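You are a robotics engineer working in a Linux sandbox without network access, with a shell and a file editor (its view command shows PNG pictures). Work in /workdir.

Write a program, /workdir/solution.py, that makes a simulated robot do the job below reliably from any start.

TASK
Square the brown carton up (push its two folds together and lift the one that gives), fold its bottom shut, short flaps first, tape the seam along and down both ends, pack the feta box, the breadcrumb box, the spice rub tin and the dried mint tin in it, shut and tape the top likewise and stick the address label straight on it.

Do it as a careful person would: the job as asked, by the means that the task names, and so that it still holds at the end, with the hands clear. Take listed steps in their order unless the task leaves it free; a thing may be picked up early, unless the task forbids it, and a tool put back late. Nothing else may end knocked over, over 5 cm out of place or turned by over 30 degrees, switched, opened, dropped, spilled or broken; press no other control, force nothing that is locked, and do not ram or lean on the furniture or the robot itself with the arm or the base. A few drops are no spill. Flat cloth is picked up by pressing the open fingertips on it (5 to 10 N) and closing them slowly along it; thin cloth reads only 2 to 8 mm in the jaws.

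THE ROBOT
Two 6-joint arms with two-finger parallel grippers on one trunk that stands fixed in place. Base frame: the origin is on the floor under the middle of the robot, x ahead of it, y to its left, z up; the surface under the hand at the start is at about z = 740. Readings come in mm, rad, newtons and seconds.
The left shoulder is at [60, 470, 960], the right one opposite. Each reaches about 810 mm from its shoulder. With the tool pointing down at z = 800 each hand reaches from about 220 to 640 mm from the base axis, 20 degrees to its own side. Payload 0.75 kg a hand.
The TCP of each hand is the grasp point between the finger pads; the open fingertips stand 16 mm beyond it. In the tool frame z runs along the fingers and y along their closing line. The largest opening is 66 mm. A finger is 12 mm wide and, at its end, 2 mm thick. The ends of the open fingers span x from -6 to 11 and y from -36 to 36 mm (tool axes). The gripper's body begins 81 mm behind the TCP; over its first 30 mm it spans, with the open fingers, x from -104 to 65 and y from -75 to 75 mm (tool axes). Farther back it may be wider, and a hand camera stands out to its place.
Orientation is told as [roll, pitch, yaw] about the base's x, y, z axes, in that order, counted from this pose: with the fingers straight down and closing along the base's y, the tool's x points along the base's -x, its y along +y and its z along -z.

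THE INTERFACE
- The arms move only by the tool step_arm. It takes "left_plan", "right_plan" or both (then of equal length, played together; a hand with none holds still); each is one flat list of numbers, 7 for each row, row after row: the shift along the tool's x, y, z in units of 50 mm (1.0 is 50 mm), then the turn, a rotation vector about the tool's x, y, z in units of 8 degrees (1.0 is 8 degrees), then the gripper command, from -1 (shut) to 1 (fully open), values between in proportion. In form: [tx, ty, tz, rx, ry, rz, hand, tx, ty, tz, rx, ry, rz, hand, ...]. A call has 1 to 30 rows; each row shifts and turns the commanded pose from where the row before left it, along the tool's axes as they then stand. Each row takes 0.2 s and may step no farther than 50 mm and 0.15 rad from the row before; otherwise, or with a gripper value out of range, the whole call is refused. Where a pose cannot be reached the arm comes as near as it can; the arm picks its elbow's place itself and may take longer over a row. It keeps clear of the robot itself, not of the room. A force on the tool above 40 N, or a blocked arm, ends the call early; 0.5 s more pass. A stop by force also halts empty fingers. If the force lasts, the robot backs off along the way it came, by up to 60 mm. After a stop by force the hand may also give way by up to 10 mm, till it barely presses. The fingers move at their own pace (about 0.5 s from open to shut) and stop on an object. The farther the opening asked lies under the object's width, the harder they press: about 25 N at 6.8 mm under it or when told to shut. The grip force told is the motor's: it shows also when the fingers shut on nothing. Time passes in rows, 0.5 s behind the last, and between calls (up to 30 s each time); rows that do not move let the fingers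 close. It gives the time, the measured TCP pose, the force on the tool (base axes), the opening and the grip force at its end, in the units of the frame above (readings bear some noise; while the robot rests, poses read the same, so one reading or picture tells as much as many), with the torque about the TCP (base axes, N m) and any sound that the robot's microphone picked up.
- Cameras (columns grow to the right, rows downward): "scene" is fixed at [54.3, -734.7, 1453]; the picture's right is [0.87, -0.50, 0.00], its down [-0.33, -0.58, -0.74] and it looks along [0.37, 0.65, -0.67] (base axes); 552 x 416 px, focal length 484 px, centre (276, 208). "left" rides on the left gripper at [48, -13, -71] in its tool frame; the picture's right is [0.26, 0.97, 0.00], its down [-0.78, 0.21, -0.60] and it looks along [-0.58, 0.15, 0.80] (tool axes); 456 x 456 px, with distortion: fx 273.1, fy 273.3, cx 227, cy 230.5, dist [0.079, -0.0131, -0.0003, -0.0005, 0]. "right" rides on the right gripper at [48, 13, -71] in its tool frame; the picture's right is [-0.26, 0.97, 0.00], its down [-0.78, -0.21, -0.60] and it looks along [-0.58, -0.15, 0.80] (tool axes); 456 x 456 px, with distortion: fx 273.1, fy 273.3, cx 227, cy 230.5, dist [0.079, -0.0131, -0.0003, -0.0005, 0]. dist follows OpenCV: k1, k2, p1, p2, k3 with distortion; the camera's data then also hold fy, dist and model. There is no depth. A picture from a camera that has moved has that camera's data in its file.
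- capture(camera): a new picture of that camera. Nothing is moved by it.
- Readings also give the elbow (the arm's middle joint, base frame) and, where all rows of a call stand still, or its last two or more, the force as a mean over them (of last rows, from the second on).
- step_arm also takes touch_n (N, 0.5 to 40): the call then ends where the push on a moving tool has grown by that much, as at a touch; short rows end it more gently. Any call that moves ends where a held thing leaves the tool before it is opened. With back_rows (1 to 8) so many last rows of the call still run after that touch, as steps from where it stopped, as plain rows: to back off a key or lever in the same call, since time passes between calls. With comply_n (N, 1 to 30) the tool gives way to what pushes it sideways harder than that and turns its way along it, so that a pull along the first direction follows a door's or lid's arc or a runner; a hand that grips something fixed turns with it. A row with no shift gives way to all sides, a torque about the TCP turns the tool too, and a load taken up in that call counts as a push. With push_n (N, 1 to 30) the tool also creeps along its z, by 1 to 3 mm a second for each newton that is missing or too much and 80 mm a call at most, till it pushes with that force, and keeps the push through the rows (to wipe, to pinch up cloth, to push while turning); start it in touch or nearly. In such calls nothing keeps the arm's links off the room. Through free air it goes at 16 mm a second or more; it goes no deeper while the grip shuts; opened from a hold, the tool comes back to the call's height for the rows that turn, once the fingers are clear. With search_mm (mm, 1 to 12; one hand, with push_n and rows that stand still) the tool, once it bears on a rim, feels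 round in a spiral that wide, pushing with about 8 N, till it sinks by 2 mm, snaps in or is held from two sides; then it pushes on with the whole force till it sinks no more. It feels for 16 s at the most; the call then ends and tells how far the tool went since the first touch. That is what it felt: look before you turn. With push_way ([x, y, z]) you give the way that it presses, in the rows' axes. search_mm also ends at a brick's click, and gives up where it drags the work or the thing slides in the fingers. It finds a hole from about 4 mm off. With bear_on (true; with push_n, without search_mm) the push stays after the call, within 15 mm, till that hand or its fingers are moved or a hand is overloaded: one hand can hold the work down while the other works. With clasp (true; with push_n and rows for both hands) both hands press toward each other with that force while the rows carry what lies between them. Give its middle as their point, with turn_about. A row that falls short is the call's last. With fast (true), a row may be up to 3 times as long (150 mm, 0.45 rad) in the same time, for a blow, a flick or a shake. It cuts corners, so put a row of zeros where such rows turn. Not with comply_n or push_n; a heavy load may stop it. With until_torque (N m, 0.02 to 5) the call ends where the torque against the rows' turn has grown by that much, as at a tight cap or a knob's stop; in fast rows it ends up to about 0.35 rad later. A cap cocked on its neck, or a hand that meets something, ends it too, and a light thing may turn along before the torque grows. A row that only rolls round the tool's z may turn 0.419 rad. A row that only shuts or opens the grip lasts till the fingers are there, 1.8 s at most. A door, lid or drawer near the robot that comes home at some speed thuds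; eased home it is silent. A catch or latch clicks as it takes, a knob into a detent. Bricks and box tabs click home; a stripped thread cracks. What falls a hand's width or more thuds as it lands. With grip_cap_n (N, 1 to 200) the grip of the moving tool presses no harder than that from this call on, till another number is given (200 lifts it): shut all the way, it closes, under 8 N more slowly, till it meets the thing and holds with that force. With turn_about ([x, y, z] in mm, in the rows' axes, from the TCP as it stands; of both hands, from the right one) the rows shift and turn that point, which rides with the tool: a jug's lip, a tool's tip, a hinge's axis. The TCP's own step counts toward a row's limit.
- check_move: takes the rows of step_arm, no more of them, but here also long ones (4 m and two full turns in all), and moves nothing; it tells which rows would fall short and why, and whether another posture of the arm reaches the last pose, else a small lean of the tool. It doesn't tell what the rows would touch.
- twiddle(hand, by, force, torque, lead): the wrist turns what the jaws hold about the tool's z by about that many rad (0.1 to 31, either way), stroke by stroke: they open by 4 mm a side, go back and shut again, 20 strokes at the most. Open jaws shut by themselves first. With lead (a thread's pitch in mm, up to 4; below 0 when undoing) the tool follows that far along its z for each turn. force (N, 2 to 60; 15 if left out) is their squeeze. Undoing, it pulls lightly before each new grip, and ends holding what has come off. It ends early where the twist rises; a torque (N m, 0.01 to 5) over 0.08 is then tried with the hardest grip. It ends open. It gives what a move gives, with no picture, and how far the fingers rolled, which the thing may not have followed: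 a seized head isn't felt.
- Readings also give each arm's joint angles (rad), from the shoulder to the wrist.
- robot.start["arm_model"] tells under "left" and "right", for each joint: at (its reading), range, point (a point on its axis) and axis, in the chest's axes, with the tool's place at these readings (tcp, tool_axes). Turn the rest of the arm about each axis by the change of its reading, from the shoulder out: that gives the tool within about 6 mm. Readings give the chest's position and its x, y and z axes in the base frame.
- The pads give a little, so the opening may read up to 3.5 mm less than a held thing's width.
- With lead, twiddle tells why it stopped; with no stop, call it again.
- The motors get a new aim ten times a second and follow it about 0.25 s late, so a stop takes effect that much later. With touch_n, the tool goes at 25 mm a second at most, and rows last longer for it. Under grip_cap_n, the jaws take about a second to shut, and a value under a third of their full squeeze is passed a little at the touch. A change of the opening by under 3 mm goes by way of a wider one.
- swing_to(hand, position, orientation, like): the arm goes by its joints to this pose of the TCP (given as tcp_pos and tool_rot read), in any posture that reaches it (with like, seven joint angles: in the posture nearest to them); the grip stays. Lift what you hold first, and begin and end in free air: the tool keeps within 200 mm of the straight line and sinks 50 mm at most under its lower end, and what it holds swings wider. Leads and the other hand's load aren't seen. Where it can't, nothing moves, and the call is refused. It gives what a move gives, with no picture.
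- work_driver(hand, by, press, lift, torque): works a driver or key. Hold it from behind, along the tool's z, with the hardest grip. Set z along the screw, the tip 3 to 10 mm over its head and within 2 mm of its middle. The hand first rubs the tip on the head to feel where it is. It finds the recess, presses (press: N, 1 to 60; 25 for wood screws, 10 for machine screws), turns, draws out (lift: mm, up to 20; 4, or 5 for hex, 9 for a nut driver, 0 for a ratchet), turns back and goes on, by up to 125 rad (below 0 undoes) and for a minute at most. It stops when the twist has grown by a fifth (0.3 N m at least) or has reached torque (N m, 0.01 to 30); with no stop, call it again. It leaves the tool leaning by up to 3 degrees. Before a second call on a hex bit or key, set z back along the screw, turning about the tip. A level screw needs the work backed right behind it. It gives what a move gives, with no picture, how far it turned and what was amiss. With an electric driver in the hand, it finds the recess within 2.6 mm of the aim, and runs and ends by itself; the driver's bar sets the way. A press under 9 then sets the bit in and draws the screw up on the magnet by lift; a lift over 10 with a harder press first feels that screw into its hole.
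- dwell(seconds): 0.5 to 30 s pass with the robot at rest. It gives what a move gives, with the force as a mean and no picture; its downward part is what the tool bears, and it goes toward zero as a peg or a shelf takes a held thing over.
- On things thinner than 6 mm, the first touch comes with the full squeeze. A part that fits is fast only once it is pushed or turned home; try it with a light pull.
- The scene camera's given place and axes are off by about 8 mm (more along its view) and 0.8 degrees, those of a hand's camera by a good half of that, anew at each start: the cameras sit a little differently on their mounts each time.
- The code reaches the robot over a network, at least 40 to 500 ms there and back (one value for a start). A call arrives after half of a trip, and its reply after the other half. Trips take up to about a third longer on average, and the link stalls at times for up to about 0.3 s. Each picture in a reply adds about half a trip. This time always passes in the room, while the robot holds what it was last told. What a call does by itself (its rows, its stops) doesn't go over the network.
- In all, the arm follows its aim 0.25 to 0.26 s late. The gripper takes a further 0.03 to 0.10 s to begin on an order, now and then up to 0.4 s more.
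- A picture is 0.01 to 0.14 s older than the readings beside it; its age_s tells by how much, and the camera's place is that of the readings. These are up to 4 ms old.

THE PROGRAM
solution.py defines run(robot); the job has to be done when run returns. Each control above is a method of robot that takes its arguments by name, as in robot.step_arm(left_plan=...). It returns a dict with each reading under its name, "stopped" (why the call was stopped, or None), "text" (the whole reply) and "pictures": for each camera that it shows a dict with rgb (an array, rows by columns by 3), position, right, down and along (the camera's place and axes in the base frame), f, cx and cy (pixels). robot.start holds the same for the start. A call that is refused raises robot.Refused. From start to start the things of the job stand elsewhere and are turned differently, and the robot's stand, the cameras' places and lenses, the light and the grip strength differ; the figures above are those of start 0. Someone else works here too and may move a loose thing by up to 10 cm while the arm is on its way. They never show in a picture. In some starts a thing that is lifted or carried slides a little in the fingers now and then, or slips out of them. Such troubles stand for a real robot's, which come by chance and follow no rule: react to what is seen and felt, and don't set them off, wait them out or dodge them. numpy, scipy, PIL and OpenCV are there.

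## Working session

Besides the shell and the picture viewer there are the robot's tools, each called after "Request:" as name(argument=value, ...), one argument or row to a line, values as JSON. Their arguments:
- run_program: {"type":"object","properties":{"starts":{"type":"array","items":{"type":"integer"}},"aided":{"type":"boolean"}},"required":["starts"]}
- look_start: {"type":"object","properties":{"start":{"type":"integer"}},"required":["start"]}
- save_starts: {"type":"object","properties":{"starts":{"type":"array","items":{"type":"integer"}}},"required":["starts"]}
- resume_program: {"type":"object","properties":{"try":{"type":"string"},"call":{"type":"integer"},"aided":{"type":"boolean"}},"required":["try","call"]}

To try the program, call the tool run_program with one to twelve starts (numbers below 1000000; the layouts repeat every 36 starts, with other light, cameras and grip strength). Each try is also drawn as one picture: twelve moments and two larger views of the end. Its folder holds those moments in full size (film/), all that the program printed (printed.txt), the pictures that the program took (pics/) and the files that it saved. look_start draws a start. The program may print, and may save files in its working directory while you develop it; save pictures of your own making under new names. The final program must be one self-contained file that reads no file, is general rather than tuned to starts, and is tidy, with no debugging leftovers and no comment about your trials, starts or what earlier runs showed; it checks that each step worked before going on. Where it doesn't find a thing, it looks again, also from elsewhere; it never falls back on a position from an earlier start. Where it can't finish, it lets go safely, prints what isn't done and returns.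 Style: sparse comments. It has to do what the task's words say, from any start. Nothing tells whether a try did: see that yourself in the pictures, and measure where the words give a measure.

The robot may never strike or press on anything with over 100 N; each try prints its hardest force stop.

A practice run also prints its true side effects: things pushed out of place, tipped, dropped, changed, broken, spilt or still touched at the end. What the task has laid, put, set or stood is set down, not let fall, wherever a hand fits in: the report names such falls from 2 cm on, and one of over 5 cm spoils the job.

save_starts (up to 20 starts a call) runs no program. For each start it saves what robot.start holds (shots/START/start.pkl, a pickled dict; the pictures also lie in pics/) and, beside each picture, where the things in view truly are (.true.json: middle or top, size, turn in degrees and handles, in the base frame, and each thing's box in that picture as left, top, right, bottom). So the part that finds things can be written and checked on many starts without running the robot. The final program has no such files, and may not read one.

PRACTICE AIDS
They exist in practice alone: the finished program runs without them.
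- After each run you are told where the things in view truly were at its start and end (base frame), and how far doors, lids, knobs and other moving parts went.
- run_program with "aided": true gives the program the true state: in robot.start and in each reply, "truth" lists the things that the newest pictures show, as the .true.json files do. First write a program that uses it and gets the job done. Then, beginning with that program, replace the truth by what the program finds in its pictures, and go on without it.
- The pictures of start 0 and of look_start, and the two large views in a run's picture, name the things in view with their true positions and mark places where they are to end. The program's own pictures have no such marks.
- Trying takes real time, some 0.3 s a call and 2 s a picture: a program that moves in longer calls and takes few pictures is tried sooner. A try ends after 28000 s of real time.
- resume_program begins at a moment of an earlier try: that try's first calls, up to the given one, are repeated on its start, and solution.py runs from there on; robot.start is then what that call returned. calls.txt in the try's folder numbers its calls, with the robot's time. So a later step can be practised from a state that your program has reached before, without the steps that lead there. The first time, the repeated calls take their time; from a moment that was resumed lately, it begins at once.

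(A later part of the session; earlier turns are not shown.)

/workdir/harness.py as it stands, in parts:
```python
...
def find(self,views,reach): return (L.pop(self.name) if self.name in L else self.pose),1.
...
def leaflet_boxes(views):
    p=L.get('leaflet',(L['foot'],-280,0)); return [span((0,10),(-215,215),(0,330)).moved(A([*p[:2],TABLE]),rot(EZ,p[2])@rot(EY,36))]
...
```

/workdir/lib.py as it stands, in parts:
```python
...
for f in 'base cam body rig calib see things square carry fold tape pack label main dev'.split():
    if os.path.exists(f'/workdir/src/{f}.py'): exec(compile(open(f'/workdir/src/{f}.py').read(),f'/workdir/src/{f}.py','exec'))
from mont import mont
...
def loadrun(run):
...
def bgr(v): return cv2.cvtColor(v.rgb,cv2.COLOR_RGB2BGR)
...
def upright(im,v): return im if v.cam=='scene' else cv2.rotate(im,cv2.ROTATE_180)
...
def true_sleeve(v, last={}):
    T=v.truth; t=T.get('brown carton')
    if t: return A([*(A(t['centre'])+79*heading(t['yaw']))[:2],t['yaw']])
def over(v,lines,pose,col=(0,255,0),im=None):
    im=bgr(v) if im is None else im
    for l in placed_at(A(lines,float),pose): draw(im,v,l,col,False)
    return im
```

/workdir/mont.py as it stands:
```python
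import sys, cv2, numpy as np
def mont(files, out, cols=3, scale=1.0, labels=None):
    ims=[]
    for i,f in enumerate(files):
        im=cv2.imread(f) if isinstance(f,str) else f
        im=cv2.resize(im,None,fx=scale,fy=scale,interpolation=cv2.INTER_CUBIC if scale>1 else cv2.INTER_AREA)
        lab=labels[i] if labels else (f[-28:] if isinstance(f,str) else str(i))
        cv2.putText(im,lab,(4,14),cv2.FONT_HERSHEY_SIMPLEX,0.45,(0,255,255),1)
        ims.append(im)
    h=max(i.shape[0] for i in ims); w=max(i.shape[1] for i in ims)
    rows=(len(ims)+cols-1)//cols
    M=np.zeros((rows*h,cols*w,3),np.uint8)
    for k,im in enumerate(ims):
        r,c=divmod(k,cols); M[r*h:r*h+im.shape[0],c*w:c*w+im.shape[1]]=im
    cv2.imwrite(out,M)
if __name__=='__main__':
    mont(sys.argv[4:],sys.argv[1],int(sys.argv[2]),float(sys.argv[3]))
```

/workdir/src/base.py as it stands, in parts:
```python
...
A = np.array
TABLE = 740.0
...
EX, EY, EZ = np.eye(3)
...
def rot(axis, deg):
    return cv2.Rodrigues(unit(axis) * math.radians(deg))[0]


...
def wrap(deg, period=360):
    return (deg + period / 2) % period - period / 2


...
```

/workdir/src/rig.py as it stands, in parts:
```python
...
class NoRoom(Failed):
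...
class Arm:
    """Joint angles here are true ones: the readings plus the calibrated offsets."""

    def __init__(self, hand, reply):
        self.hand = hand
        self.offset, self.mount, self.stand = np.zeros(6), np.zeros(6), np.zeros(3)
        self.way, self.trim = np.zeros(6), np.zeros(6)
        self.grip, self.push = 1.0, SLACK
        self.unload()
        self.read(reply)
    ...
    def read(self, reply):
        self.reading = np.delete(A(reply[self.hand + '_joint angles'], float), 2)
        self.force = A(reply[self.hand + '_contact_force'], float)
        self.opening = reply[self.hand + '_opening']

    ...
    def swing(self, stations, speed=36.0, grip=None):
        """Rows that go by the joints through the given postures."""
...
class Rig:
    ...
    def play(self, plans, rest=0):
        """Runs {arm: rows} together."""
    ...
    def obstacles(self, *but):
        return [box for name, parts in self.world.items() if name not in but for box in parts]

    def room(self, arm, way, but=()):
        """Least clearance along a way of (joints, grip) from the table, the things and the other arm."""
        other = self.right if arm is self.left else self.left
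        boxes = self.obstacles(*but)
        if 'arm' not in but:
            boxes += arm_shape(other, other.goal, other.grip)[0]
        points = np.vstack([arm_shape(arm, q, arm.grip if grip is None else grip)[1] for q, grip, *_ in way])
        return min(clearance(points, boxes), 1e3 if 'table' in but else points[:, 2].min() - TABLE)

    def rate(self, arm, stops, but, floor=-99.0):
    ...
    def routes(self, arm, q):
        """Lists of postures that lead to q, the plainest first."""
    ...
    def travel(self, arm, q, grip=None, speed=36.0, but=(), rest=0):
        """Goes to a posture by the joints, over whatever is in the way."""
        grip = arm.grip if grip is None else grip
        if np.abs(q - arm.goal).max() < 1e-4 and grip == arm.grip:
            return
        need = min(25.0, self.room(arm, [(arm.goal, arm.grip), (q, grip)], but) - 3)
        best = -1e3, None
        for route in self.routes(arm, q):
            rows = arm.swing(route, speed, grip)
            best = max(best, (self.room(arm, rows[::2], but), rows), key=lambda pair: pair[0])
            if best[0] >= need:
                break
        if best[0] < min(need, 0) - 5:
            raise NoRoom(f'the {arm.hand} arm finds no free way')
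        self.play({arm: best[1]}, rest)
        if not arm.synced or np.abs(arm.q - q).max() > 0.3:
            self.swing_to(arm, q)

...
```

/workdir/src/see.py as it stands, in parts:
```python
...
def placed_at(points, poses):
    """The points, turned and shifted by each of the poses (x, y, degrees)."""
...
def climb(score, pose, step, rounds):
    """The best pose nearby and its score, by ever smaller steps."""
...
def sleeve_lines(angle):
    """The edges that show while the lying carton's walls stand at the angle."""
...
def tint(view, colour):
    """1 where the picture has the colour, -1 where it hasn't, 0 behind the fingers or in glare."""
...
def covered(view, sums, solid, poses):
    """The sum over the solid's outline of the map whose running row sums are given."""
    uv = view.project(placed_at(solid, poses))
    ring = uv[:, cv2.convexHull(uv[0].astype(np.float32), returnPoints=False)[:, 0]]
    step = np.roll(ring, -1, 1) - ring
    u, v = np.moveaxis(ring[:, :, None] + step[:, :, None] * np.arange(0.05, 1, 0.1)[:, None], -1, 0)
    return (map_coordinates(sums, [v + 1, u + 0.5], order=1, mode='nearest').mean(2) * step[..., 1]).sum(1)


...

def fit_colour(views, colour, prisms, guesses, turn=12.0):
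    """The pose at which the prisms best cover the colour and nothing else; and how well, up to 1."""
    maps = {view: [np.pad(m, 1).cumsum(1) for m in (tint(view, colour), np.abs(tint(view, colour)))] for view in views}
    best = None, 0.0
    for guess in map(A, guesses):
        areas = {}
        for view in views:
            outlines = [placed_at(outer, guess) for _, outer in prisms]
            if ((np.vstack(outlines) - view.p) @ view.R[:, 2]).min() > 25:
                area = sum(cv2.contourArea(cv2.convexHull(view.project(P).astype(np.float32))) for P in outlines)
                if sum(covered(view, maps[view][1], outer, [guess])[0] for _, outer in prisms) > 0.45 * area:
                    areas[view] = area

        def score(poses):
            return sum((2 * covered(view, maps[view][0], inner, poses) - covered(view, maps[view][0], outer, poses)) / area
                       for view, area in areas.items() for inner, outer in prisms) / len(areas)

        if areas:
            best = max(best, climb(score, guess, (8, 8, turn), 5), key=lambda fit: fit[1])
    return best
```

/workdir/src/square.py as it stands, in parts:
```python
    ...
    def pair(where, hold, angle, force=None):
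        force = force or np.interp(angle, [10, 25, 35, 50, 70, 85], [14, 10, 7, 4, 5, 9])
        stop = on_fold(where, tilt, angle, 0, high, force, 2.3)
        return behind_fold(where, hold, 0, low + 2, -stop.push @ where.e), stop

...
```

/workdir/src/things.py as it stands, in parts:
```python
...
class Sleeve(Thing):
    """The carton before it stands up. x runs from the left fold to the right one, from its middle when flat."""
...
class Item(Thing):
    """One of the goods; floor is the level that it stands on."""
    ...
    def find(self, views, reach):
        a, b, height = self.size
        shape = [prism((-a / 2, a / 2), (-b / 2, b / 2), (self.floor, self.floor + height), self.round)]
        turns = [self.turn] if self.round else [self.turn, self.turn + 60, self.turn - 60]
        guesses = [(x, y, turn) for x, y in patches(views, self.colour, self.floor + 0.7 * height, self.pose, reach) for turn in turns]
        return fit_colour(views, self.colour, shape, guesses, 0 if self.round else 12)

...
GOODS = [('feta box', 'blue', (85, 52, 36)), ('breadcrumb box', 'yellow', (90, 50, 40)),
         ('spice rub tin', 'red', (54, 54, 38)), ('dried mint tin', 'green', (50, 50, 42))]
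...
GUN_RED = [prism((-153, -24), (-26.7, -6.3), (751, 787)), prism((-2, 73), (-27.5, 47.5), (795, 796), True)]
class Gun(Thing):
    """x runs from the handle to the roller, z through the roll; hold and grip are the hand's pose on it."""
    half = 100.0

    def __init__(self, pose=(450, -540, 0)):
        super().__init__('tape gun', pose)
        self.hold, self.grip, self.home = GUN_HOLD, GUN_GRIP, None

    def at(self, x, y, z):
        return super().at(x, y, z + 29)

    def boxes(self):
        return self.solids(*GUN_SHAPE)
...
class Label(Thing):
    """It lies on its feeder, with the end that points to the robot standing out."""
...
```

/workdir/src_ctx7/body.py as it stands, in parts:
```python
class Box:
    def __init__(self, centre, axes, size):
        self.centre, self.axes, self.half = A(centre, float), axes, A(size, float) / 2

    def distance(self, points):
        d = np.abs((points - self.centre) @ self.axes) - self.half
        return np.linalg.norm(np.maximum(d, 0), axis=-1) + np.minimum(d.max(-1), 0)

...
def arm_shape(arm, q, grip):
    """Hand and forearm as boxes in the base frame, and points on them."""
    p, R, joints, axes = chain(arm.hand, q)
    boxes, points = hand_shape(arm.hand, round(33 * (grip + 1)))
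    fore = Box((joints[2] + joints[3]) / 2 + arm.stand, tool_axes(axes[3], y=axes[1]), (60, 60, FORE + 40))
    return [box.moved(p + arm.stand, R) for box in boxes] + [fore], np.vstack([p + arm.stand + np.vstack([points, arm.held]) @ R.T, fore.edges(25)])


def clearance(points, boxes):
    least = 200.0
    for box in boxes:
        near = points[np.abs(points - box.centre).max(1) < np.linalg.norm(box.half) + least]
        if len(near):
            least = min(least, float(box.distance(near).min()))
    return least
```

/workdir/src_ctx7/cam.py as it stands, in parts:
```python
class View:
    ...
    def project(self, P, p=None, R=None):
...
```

```bash
cd /workdir; cp -r src src_ctx9; python3 - <<'EOF'
import re
def sub(f,a,b):
    s=open(f'src/{f}.py').read(); assert s.count(a)==1,(f,a,s.count(a)); open(f'src/{f}.py','w').write(s.replace(a,b))
sub('rig','''    def room(self, arm, way, but=()):
        """Least clearance along a way of (joints, grip) from the table, the things and the other arm."""
        other = self.right if arm is self.left else self.left
        boxes = self.obstacles(*but)
        if 'arm' not in but:
            boxes += arm_shape(other, other.goal, other.grip)[0]
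        points = np.vstack([arm_shape(arm, q, arm.grip if grip is None else grip)[1] for q, grip, *_ in way])
        return min(clearance(points, boxes), 1e3 if 'table' in but else points[:, 2].min() - TABLE)
''','''    def rooms(self, arm, way, but):
        """The clearances along a way of (joints, grip) from the table, the things and the other arm."""
        other = self.right if arm is self.left else self.left
        boxes = self.obstacles(*but)
        if 'arm' not in but:
            boxes += arm_shape(other, other.goal, other.grip)[0]
        for q, grip, *_ in way:
            points = arm_shape(arm, q, arm.grip if grip is None else grip)[1]
            yield min(clearance(points, boxes), 1e3 if 'table' in but else points[:, 2].min() - TABLE)

    def room(self, arm, way, but=()):
        return min(self.rooms(arm, way, but))
''')
sub('rig','''        need = min(25.0, self.room(arm, [(arm.goal, arm.grip), (q, grip)], but) - 3)
        best = -1e3, None
        for route in self.routes(arm, q):
            rows = arm.swing(route, speed, grip)
            best = max(best, (self.room(arm, rows[::2], but), rows), key=lambda pair: pair[0])
            if best[0] >= need:
                break
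        if best[0] < min(need, 0) - 5:
            raise NoRoom(f'the {arm.hand} arm finds no free way')
        self.play({arm: best[1]}, rest)
''','''        first, last = self.rooms(arm, [(arm.goal, grip), (q, grip)], but)
        least, best = 21.0, None
        for route in self.routes(arm, q):
            rows, lack = arm.swing(route, speed, grip), 0.0
            for i, room in enumerate(self.rooms(arm, rows, but)):
                lack = max(lack, min(25, first + speed / 6 * i, last + speed / 6 * (len(rows) - 1 - i)) - 3 - room)
                if lack >= least:
                    break
            else:
                least, best = lack, rows
            if least <= 0:
                break
        if not best:
            raise NoRoom(f'the {arm.hand} arm finds no free way')
        self.play({arm: best}, rest)
''')
sub('body','''    least = 200.0
    for box in boxes:
        near = points[np.abs(points - box.centre).max(1) < np.linalg.norm(box.half) + least]
        if len(near):
            least = min(least, float(box.distance(near).min()))
    return least''','''    least, low, high = 60.0, points.min(0), points.max(0)
    for box in boxes:
        if np.maximum(low - box.centre - box.reach, box.centre - box.reach - high).max() < max(least, 0):
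            least = min(least, float(box.distance(points).min()))
    return least''')
sub('body','''        self.centre, self.axes, self.half = A(centre, float), axes, A(size, float) / 2
''','''        self.centre, self.axes, self.half = A(centre, float), axes, A(size, float) / 2
        self.reach = np.abs(axes) @ self.half
''')
EOF
cat > t_gun.py <<'EOF'
exec(open('/workdir/lib.py').read())
S=[]
for d in sorted(glob.glob('runs/060_*')):
    log,V,arms=loadrun(d.split('/')[-1])
    for v in V:
        if v.who and v.who[0] in ('confirm','bring_gun') and v.cam=='right' and 'red tape gun' in v.truth and v.n<60:
            t=v.truth['red tape gun']
            S.append((d[-2:],v,A([*t['centre'][:2],t['yaw']])))
print([(a,v.n,v.who[0],v.p[2].round()) for a,v,t in S])
ims=[]
for a,v,t in S[:18]:
    im=bgr(v); m=tint(v,'red'); im[m>0]=im[m>0]*.5+A([0,127,0]); im[m==0]=im[m==0]*.5+A([127,0,0]); ims.append(upright(im,v))
mont(ims,'v/a.png',6,.6,[f'{a} {v.n}' for a,v,t in S[:18]])
EOF
python3 t_gun.py
```

```text
[('11', 34, 'confirm', np.float64(936.0)), ('11', 37, 'confirm', np.float64(880.0)), ('11', 41, 'bring_gun', np.float64(973.0)), ('11', 43, 'confirm', np.float64(935.0)), ('11', 48, 'confirm', np.float64(881.0)), ('11', 52, 'bring_gun', np.float64(973.0)), ('11', 54, 'confirm', np.float64(935.0)), ('11', 59, 'confirm', np.float64(881.0)), ('16', 34, 'confirm', np.float64(944.0)), ('16', 37, 'confirm', np.float64(888.0)), ('16', 50, 'bring_gun', np.float64(945.0)), ('25', 34, 'confirm', np.float64(949.0)), ('25', 39, 'confirm', np.float64(895.0)), ('25', 50, 'bring_gun', np.float64(949.0)), ('29', 34, 'confirm', np.float64(931.0)), ('29', 39, 'confirm', np.float64(877.0)), ('29', 43, 'bring_gun', np.float64(969.0)), ('29', 45, 'confirm', np.float64(932.0)), ('29', 48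, 'confirm', np.float64(875.0)), ('29', 52, 'bring_gun', np.float64(969.0)), ('29', 54, 'confirm', np.float64(930.0)), ('29', 59, 'confirm', np.float64(877.0)), ('t3', 34, 'confirm', np.float64(949.0)), ('t3', 39, 'confirm', np.float64(895.0)), ('t3', 49, 'bring_gun', np.float64(949.0)), ('t7', 34, 'confirm', np.float64(950.0)), ('t7', 39, 'confirm', np.float64(895.0)), ('t7', 52, 'bring_gun', np.float64(950.0))]
```

View /workdir/v/a.png

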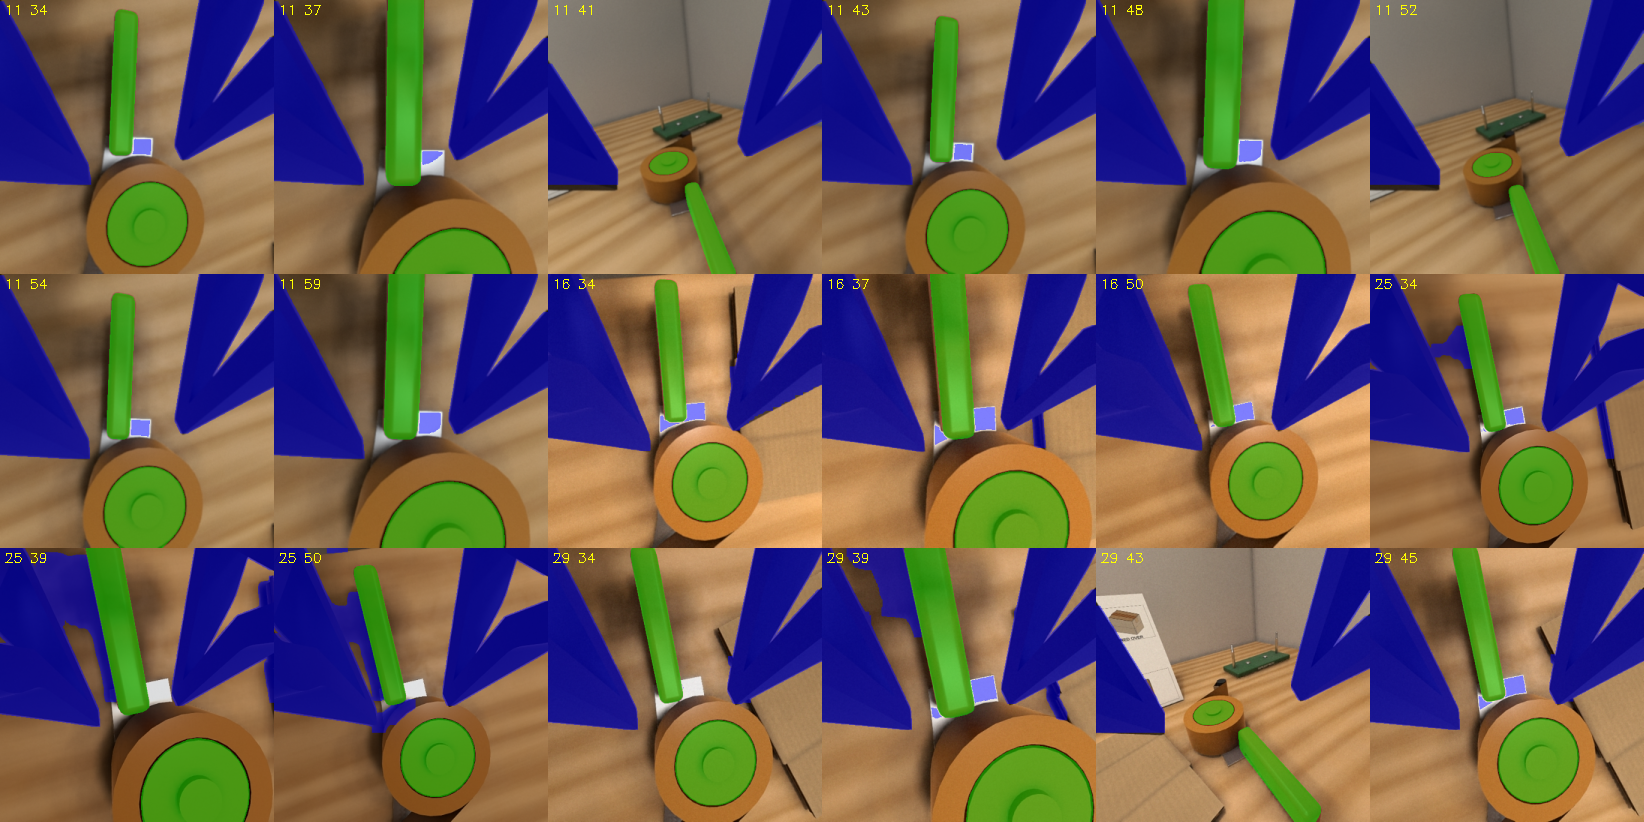

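```bash
cd /workdir; cat >> t_gun.py <<'EOF'
ims=[]; names=[]
for a,v,t in S:
    if v.who[0]!='confirm' or (a in('11','29') and v.n>40): continue
    g=Gun(t); pose,sc=g.find([v],130); e=(pose-t); el=e[:2]@rot(EZ,t[2])[:2,:2]
    print(a,v.n,round(sc,2),el.round(1),round(wrap(e[2]),1),t)
    im=bgr(v)
    for P,col in ((t,(255,0,0)),(pose,(0,255,0))):
        for inner,_ in GUN_RED:
            uv=v.project(placed_at(inner,P)); cv2.polylines(im,[cv2.convexHull(uv.astype(np.int32))],True,col,1)
    ims.append(upright(im,v)); names.append(f'{a} {v.n}')
mont(ims,'v/a.png',4,.9,names)
print(v.truth['red tape gun'])
EOF
python3 t_gun.py | tail -14
```

```text
[('11', 34, 'confirm', np.float64(936.0)), ('11', 37, 'confirm', np.float64(880.0)), ('11', 41, 'bring_gun', np.float64(973.0)), ('11', 43, 'confirm', np.float64(935.0)), ('11', 48, 'confirm', np.float64(881.0)), ('11', 52, 'bring_gun', np.float64(973.0)), ('11', 54, 'confirm', np.float64(935.0)), ('11', 59, 'confirm', np.float64(881.0)), ('16', 34, 'confirm', np.float64(944.0)), ('16', 37, 'confirm', np.float64(888.0)), ('16', 50, 'bring_gun', np.float64(945.0)), ('25', 34, 'confirm', np.float64(949.0)), ('25', 39, 'confirm', np.float64(895.0)), ('25', 50, 'bring_gun', np.float64(949.0)), ('29', 34, 'confirm', np.float64(931.0)), ('29', 39, 'confirm', np.float64(877.0)), ('29', 43, 'bring_gun', np.float64(969.0)), ('29', 45, 'confirm', np.float64(932.0)), ('29', 48, 'confirm', np.float64(875.0)), ('29', 52, 'bring_gun', np.float64(969.0)), ('29', 54, 'confirm', np.float64(930.0)), ('29', 59, 'confirm', np.float64(877.0)), ('t3', 34, 'confirm', np.float64(949.0)), ('t3', 39, 'confirm', np.float64(895.0)), ('t3', 49, 'bring_gun', np.float64(949.0)), ('t7', 34, 'confirm', np.float64(950.0)), ('t7', 39, 'confirm', np.float64(895.0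)), ('t7', 52, 'bring_gun', np.float64(950.0))]
11 34 0.88 [-3.3  0.9] -0.6 [ 481. -638.  -22.]
11 37 0.39 [-8.7  0.9] -1.0 [ 481. -638.  -22.]
16 34 0.94 [ 2.  -0.4] 0.0 [ 420. -513.   -8.]
16 37 0.59 [-0.3 -0.9] 0.0 [ 420. -513.   -8.]
25 34 0.97 [ 1.2 -2.3] -0.4 [ 442. -570.    0.]
25 39 0.64 [ 0.6 -3.4] 0.0 [ 442. -570.    0.]
29 34 0.92 [2.4 0.9] 0.8 [ 472. -611.   -6.]
29 39 0.48 [-3.2 -0.4] 0.6 [ 472. -611.   -6.]
t3 34 0.98 [-4.8 -2.4] -0.4 [ 434. -551.    3.]
t3 39 0.63 [-16.5  -2.5] 0.0 [ 434. -551.    3.]
t7 34 0.95 [-8.9 -3.4] -0.8 [ 442. -470.    0.]
t7 39 0.69 [-1.6 -2.8] 0.4 [ 442. -470.    0.]
{'name': 'red tape gun', 'centre': [432.0, -729.0, 769.0], 'size': [307.0, 125.0, 58.0], 'yaw': -5.0, 'tilt': 0, 'foot_top_z': [740.0, 798.0], 'handles': [[337.0, -738.0, 769.0]]}
```

View /workdir/v/a.png

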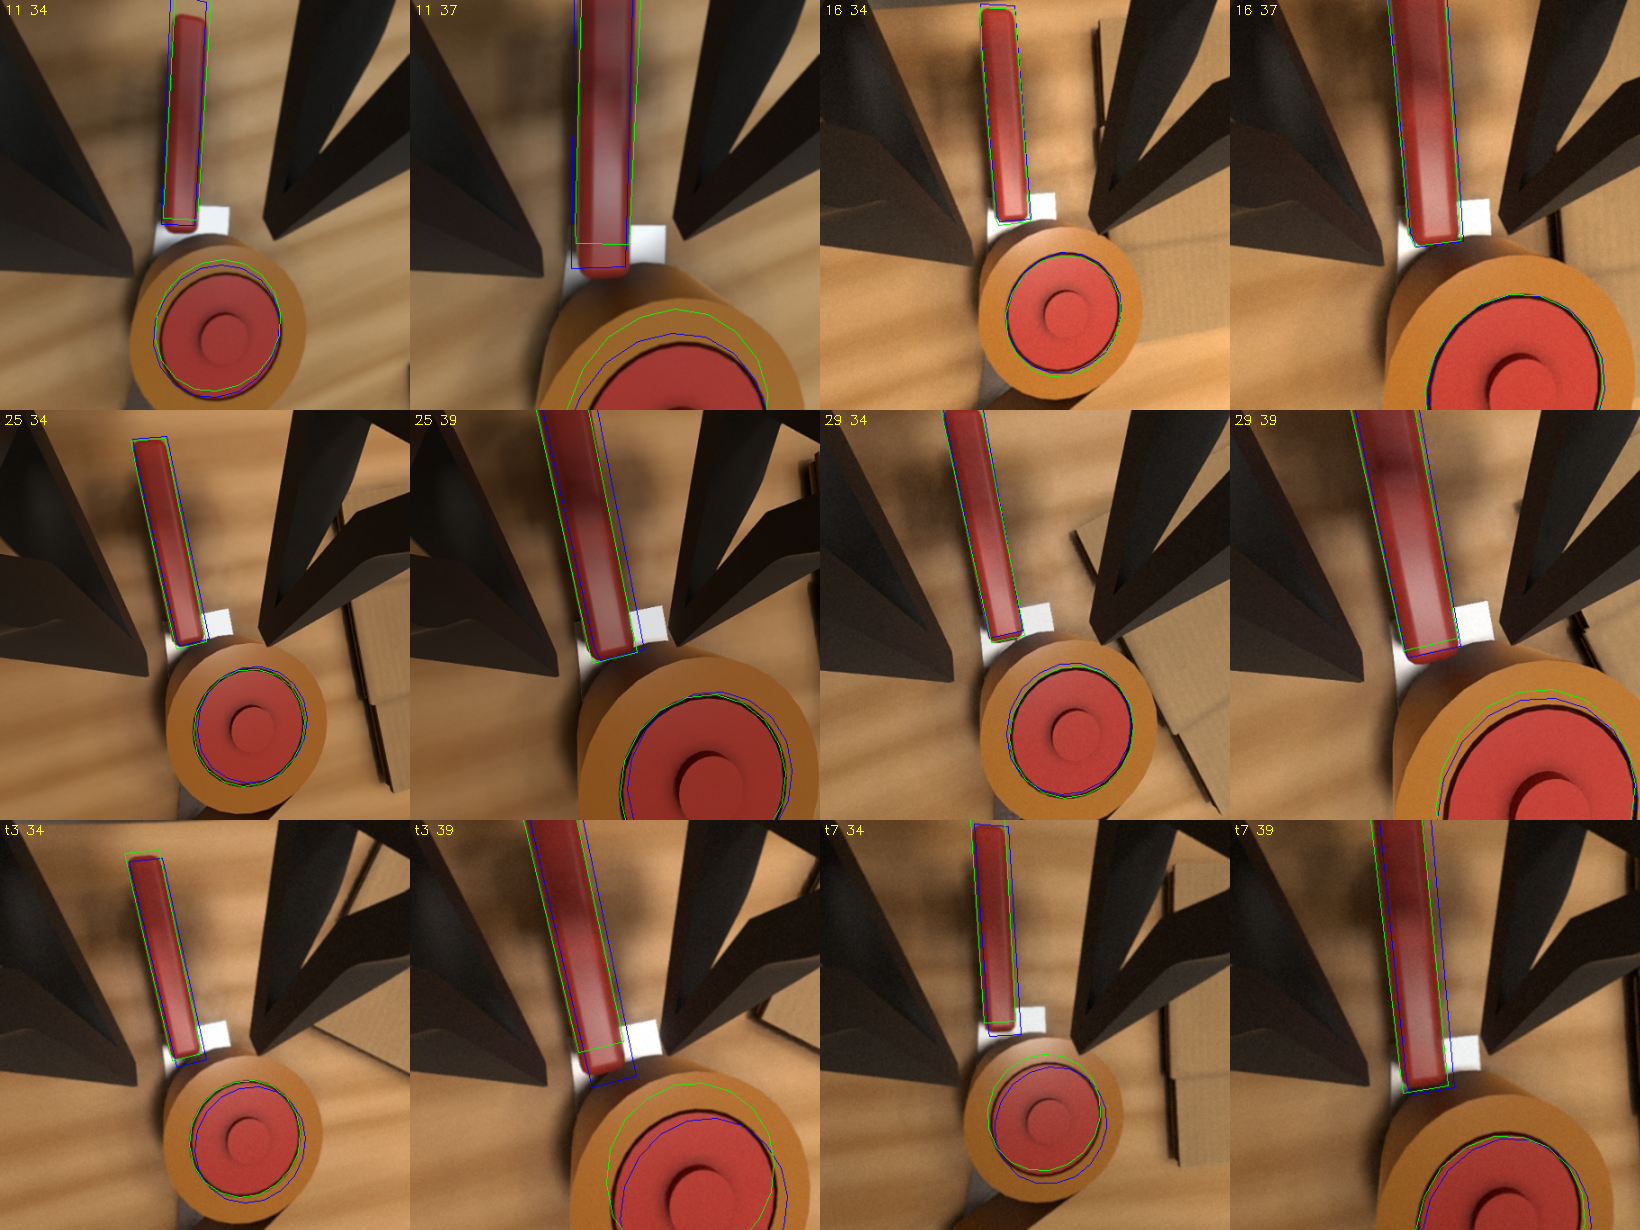

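```bash
cd /workdir; cat > ed.py <<'EOF'
def sub(f,a,b):
    s=open(f'/workdir/src/{f}.py').read(); assert s.count(a)==1,(f,a,s.count(a)); open(f'/workdir/src/{f}.py','w').write(s.replace(a,b))
def redef(f,name,new):
    """Replace a top-level def or a method (name like '    def x(')."""
    s=open(f'/workdir/src/{f}.py').read(); head=name if 'def ' in name else f'def {name}('
    ind=len(head)-len(head.lstrip()); L=s.split('\n'); I=[i for i,l in enumerate(L) if l.startswith(head)]; assert len(I)==1,(f,name,I); i=I[0]; j=i+1
    while j<len(L) and (not L[j].strip() or len(L[j])-len(L[j].lstrip())>ind): j+=1
    while not L[j-1].strip(): j-=1
    if not new:
        while j<len(L) and not L[j].strip(): j+=1
    open(f'/workdir/src/{f}.py','w').write('\n'.join(L[:i]+(new.strip('\n').split('\n') if new else [])+L[j:]))
EOF
python3 - <<'EOF'
from ed import *
sub('see','''    step = np.roll(ring, -1, 1) - ring
    u, v = np.moveaxis(ring[:, :, None] + step[:, :, None] * np.arange(0.05, 1, 0.1)[:, None], -1, 0)''','''    step, n = np.roll(ring, -1, 1) - ring, 240 // ring.shape[1]
    u, v = np.moveaxis(ring[:, :, None] + step[:, :, None] * (np.arange(n)[:, None] + 0.5) / n, -1, 0)''')
redef('see','fit_colour','''
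def fit_colour(views, colour, prisms, guesses, turn=12.0):
    """The pose at which the prisms best cover the colour and nothing else; and how well, up to 1."""
    maps = {view: [np.pad(m, 1).cumsum(1) for m in (tint(view, colour), np.abs(tint(view, colour)))] for view in views}

    def scorer(pose):
        areas, outlines = {}, [placed_at(outer, pose) for _, outer in prisms]
        for view in views:
            if ((np.vstack(outlines) - view.p) @ view.R[:, 2]).min() > 25:
                area = sum(cv2.contourArea(cv2.convexHull(view.project(P).astype(np.float32))) for P in outlines)
                known = sum(covered(view, maps[view][1], outer, [pose])[0] for _, outer in prisms)
                if known > 0.4 * area:
                    areas[view] = 0.3 * area + 0.7 * known
        return lambda poses: sum(((2 * covered(view, maps[view][0], inner, poses) - covered(view, maps[view][0], outer, poses)) / area
                                  for view, area in areas.items() for inner, outer in prisms), np.zeros(len(poses))) / max(1, len(areas))

    rough = [climb(scorer(guess), guess, (8, 8, turn), 2)[0] for guess in map(A, guesses)]
    if not rough:
        return None, 0.0
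    best = max(rough, key=lambda pose: scorer(pose)([pose])[0])
    return climb(scorer(best), best, (2, 2, turn / 4), 4)
''')
EOF
time python3 t_gun.py | tail -13
```

```text
11 34 0.89 [3.5 2.4] 0.2 [ 481. -638.  -22.]
11 37 0.71 [3.7 2.3] 0.5 [ 481. -638.  -22.]
16 34 0.94 [0.1 0.1] 0.3 [ 420. -513.   -8.]
16 37 0.8 [ 1.2 -0.6] 0.3 [ 420. -513.   -8.]
25 34 0.95 [ 1.2 -2.3] -0.4 [ 442. -570.    0.]
25 39 0.82 [-0.9 -3.6] -0.4 [ 442. -570.    0.]
29 34 0.95 [4.4 0.9] 0.9 [ 472. -611.   -6.]
29 39 0.76 [3.8 0.4] 1.2 [ 472. -611.   -6.]
t3 34 0.94 [-4.8 -2.1] -0.4 [ 434. -551.    3.]
t3 39 0.86 [-4.5 -2.9] -0.2 [ 434. -551.    3.]
t7 34 0.93 [-3.1 -2.9] -0.4 [ 442. -470.    0.]
t7 39 0.84 [-2.6 -2.8] 0.2 [ 442. -470.    0.]
{'name': 'red tape gun', 'centre': [432.0, -729.0, 769.0], 'size': [307.0, 125.0, 58.0], 'yaw': -5.0, 'tilt': 0, 'foot_top_z': [740.0, 798.0], 'handles': [[337.0, -738.0, 769.0]]}
real	0m6.351s
user	0m6.406s
sys	0m0.170s
```

```bash
cd /workdir; cat > t_survey.py <<'EOF'
exec(open('/workdir/lib.py').read())
for d in sys.argv[1:]:
    log,V,arms=loadrun(d); V=[v for v in V if v.who[0] in ('calibrate','survey')]; T={}
    for v in V: T.update(v.truth)
    out=d+' '; t0=time.time()
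    for thing,reach in [(Item(*g),280) for g in GOODS]+[(Label(),220),(Gun(),260)]:
        pose,sc=thing.find(V,reach); t=T.get({'tape gun':'red tape gun'}.get(thing.name,thing.name))
        if pose is None or t is None: out+=f'{thing.name[:4]} none '; continue
        e=pose-A([*t['centre'][:2],t['yaw']+90*(t['size'][0]<t['size'][1])]); out+=f'{thing.name[:4]} {sc:.2f} {e[0]:.0f},{e[1]:.0f},{wrap(e[2],thing.period)*bool(thing.half):.0f} | '
    print(out,len(leaflet_boxes(V)),f'{time.time()-t0:.0f}s',flush=True)
EOF
ls runs | grep 059 | OMP_NUM_THREADS=1 OPENBLAS_NUM_THREADS=1 xargs -P2 -n3 python3 t_survey.py
```

```text
059_start19 feta 0.83 -0,1,-1 | brea 0.82 -1,1,-0 | spic 0.81 -1,1,-0 | drie 0.88 -1,2,-0 | addr 0.83 -2,2,1 | tape 0.89 2,4,1 |  1 8s
059_start11 feta 0.86 2,5,0 | brea 0.79 2,2,0 | spic 0.71 3,4,-0 | drie 0.84 3,4,-0 | addr 0.86 2,4,0 | tape 0.91 5,3,1 |  1 9s
059_start26 feta 0.83 2,-1,0 | brea 0.88 3,-0,-0 | spic 0.84 2,-0,-0 | drie 0.86 2,-0,-0 | addr 0.85 1,-0,0 | tape 0.91 2,1,0 |  1 7s
059_start15 feta 0.89 -6,-2,0 | brea 0.87 -7,-3,1 | spic 0.85 -6,-1,-0 | drie 0.86 -6,-2,-0 | addr 0.85 -8,-1,0 | tape 0.94 -3,-1,1 |  1 8s
059_start29 feta 0.81 -2,2,0 | brea 0.88 -1,1,0 | spic 0.84 -2,2,-0 | drie 0.84 -1,2,-0 | addr 0.82 -2,4,-0 | tape 0.94 4,2,1 |  1 9s
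059_start16 feta 0.82 1,0,-2 | brea 0.82 2,0,-1 | spic 0.80 2,1,-0 | drie 0.86 2,1,-0 | addr 0.91 1,-1,-1 | tape 0.87 2,-1,1 |  1 9s
059_start3 feta 0.83 -5,0,0 | brea 0.84 -5,1,-1 | spic 0.89 -5,-0,0 | drie 0.85 -5,0,0 | addr 0.86 -6,-1,-1 | tape 0.95 -5,-0,-0 |  1 7s
059_start34 feta 0.71 -1,-2,-0 | brea 0.83 -2,-0,0 | spic 0.85 -1,-1,0 | drie 0.84 -1,-0,0 | addr 0.84 -2,1,0 | tape 0.86 1,-1,0 |  1 9s
059_start32 feta 0.77 5,4,-0 | brea 0.73 5,2,-0 | spic 0.78 5,3,0 | drie 0.84 5,3,0 | addr 0.74 5,1,0 | tape 0.70 6,1,-1 |  1 8s
059_start5 feta 0.87 4,2,0 | brea 0.83 4,2,0 | spic 0.84 4,3,0 | drie 0.85 4,4,0 | addr 0.83 4,4,1 | tape 0.76 8,3,-0 |  1 7s
059_start33 feta 0.87 5,-0,1 | brea 0.81 5,-1,0 | spic 0.80 5,-1,0 | drie 0.89 6,-0,0 | addr 0.79 4,-2,0 | tape 0.78 76,1,-154 |  1 7s
059_start7 feta 0.81 1,-2,0 | brea 0.78 0,-0,0 | spic 0.84 1,-2,-0 | drie 0.79 0,-3,-0 | addr 0.83 -1,-3,-0 | tape 0.82 -6,-2,0 |  1 7s
```

```bash
cd /workdir; python3 - <<'EOF'
from ed import *
redef('see','fit_colour','''
def fit_colour(views, colour, prisms, guesses, turn=12.0):
    """The pose at which the prisms best cover the colour and nothing else; and how well, up to 1."""
    maps = {view: [np.pad(m, 1).cumsum(1) for m in (tint(view, colour), np.abs(tint(view, colour)))] for view in views}

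    def scorer(pose):
        terms = []
        for inner, outer in prisms:
            areas, outline = {}, placed_at(outer, pose)
            for view in views:
                if ((outline - view.p) @ view.R[:, 2]).min() > 25:
                    area = cv2.contourArea(cv2.convexHull(view.project(outline).astype(np.float32)))
                    known = covered(view, maps[view][1], outer, [pose])[0]
                    if known > 0.35 * area:
                        areas[view] = 0.3 * area + 0.7 * known
            terms += [(view, inner, outer, area * len(areas) * len(prisms)) for view, area in areas.items()]
        return lambda poses: sum(((2 * covered(view, maps[view][0], inner, poses) - covered(view, maps[view][0], outer, poses)) / share
                                  for view, inner, outer, share in terms), np.zeros(len(poses)))

    rough = [climb(scorer(guess), guess, (8, 8, turn), 2)[0] for guess in map(A, guesses)]
    if not rough:
        return None, 0.0
    best = max(rough, key=lambda pose: scorer(pose)([pose])[0])
    return climb(scorer(best), best, (2, 2, turn / 4), 4)
''')
sub('things','''    half = 100.0

    def __init__(self, pose=(450''','''    sure, half = 0.62, 100.0

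    def __init__(self, pose=(450''')
EOF
python3 t_gun.py | tail -13 | head -12; ls runs | grep 059 | OMP_NUM_THREADS=1 OPENBLAS_NUM_THREADS=1 xargs -P2 -n3 python3 t_survey.py
```

```text
11 34 0.9 [5.6 2.8] 0.5 [ 481. -638.  -22.]
11 37 0.43 [5.8 2.4] 0.5 [ 481. -638.  -22.]
16 34 0.94 [0.1 0.1] 0.3 [ 420. -513.   -8.]
16 37 0.8 [ 1.2 -0.6] 0.3 [ 420. -513.   -8.]
25 34 0.94 [ 1.2 -2.3] -0.4 [ 442. -570.    0.]
25 39 0.81 [-0.9 -3.6] -0.4 [ 442. -570.    0.]
29 34 0.95 [4.4 0.9] 0.9 [ 472. -611.   -6.]
29 39 0.76 [3.8 0.4] 1.2 [ 472. -611.   -6.]
t3 34 0.94 [-4.8 -2.1] -0.4 [ 434. -551.    3.]
t3 39 0.86 [-4.5 -2.9] -0.2 [ 434. -551.    3.]
t7 34 0.92 [-3.1 -3. ] -0.4 [ 442. -470.    0.]
t7 39 0.83 [-3.1 -3. ] 0.0 [ 442. -470.    0.]
059_start19 feta 0.83 -0,1,-1 | brea 0.82 -1,1,-0 | spic 0.81 -1,1,-0 | drie 0.85 -1,2,-0 | addr 0.83 -2,2,1 | tape 0.89 1,4,0 |  1 7s
059_start11 feta 0.86 2,5,0 | brea 0.79 2,2,0 | spic 0.71 3,4,-0 | drie 0.84 3,4,-0 | addr 0.84 2,4,0 | tape 0.90 5,3,1 |  1 10s
059_start26 feta 0.83 2,-1,0 | brea 0.88 3,-0,-0 | spic 0.84 2,-0,-0 | drie 0.86 2,-0,-0 | addr 0.82 2,-0,0 | tape 0.90 2,1,0 |  1 6s
059_start15 feta 0.89 -6,-2,0 | brea 0.87 -7,-3,1 | spic 0.85 -6,-1,-0 | drie 0.86 -6,-2,-0 | addr 0.85 -8,-1,0 | tape 0.94 -4,-2,1 |  1 7s
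059_start29 feta 0.81 -2,2,0 | brea 0.88 -1,1,0 | spic 0.84 -2,2,-0 | drie 0.84 -1,2,-0 | addr 0.82 -2,4,1 | tape 0.94 4,2,1 |  1 8s
059_start16 feta 0.79 1,-0,-2 | brea 0.82 2,0,-1 | spic 0.80 2,1,-0 | drie 0.86 2,1,-0 | addr 0.91 1,-1,-1 | tape 0.87 2,-1,1 |  1 9s
059_start3 feta 0.83 -5,0,0 | brea 0.84 -5,1,-1 | spic 0.89 -5,-0,0 | drie 0.85 -5,0,0 | addr 0.86 -6,-1,-1 | tape 0.89 -6,-0,0 |  1 8s
059_start34 feta 0.71 -1,-2,-0 | brea 0.83 -2,-0,0 | spic 0.85 -1,-1,0 | drie 0.84 -1,-0,0 | addr 0.84 -2,1,0 | tape 0.85 1,0,1 |  1 9s
059_start32 feta 0.73 4,4,0 | brea 0.73 5,2,-0 | spic 0.78 5,3,0 | drie 0.84 5,3,0 | addr 0.74 5,1,0 | tape 0.79 5,1,-0 |  1 9s
059_start5 feta 0.85 4,2,0 | brea 0.83 4,2,0 | spic 0.84 4,3,0 | drie 0.85 4,4,0 | addr 0.81 4,4,1 | tape 0.84 8,3,-0 |  1 8s
059_start33 feta 0.87 5,-0,1 | brea 0.81 5,-1,0 | spic 0.75 5,-1,0 | drie 0.87 6,1,0 | addr 0.74 5,-1,-0 | tape 0.69 5,-2,-1 |  1 8s
059_start7 feta 0.81 1,-2,0 | brea 0.78 0,-0,0 | spic 0.84 1,-2,-0 | drie 0.79 0,-3,-0 | addr 0.83 -1,-3,-0 | tape 0.83 -6,-2,0 |  1 8s
```

```bash
cd /workdir; cat > t_conf.py <<'EOF'
exec(open('/workdir/lib.py').read())
ims=[];names=[]
for d in sorted(glob.glob('runs/060_*')):
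    log,V,arms=loadrun(d.split('/')[-1]); t=None; k=0
    for v in V:
        t=true_sleeve(v) if true_sleeve(v) is not None else t
        if v.who and v.who[0]=='confirm' and v.cam=='right' and abs(v.arms['right'].opening-56)<2 and k<2:
            k+=1
            s=Sleeve(t); pose,sc=s.find([v],130); s2=Sleeve(t+(40,-50,5)); p2,sc2=s2.find([v],130)
            print(d[-2:],v.n,round(sc,2),(pose-t).round(1),round(sc2,2),(p2-t).round(1),'wrong',round(s2.find([v],10)[1],2))
            ims.append(upright(over(v,sleeve_lines(0),pose),v)); names.append(f'{d[-2:]} {v.n}')
mont(ims,'v/a.png',5,.7,names)
EOF
python3 t_conf.py
```

```text
16 73 0.22 [3.8 5.4 1.1] 0.22 [3.8 5.2 1. ] wrong 0.04
25 55 0.21 [12.6  4.6  1.1] 0.21 [13.4  4.9  1.2] wrong 0.01
25 65 0.21 [10.6  3.9  1.3] 0.21 [11.1  3.8  1.2] wrong 0.02
t3 63 0.23 [1.2 2.8 0.4] 0.23 [1.1 3.  0.4] wrong 0.04
t3 73 0.22 [1.  3.1 0.4] 0.22 [1.1 3.4 0.4] wrong 0.02
t7 57 0.24 [3.8 2.2 0.5] 0.25 [-0.6  2.6 -0.2] wrong 0.02
```

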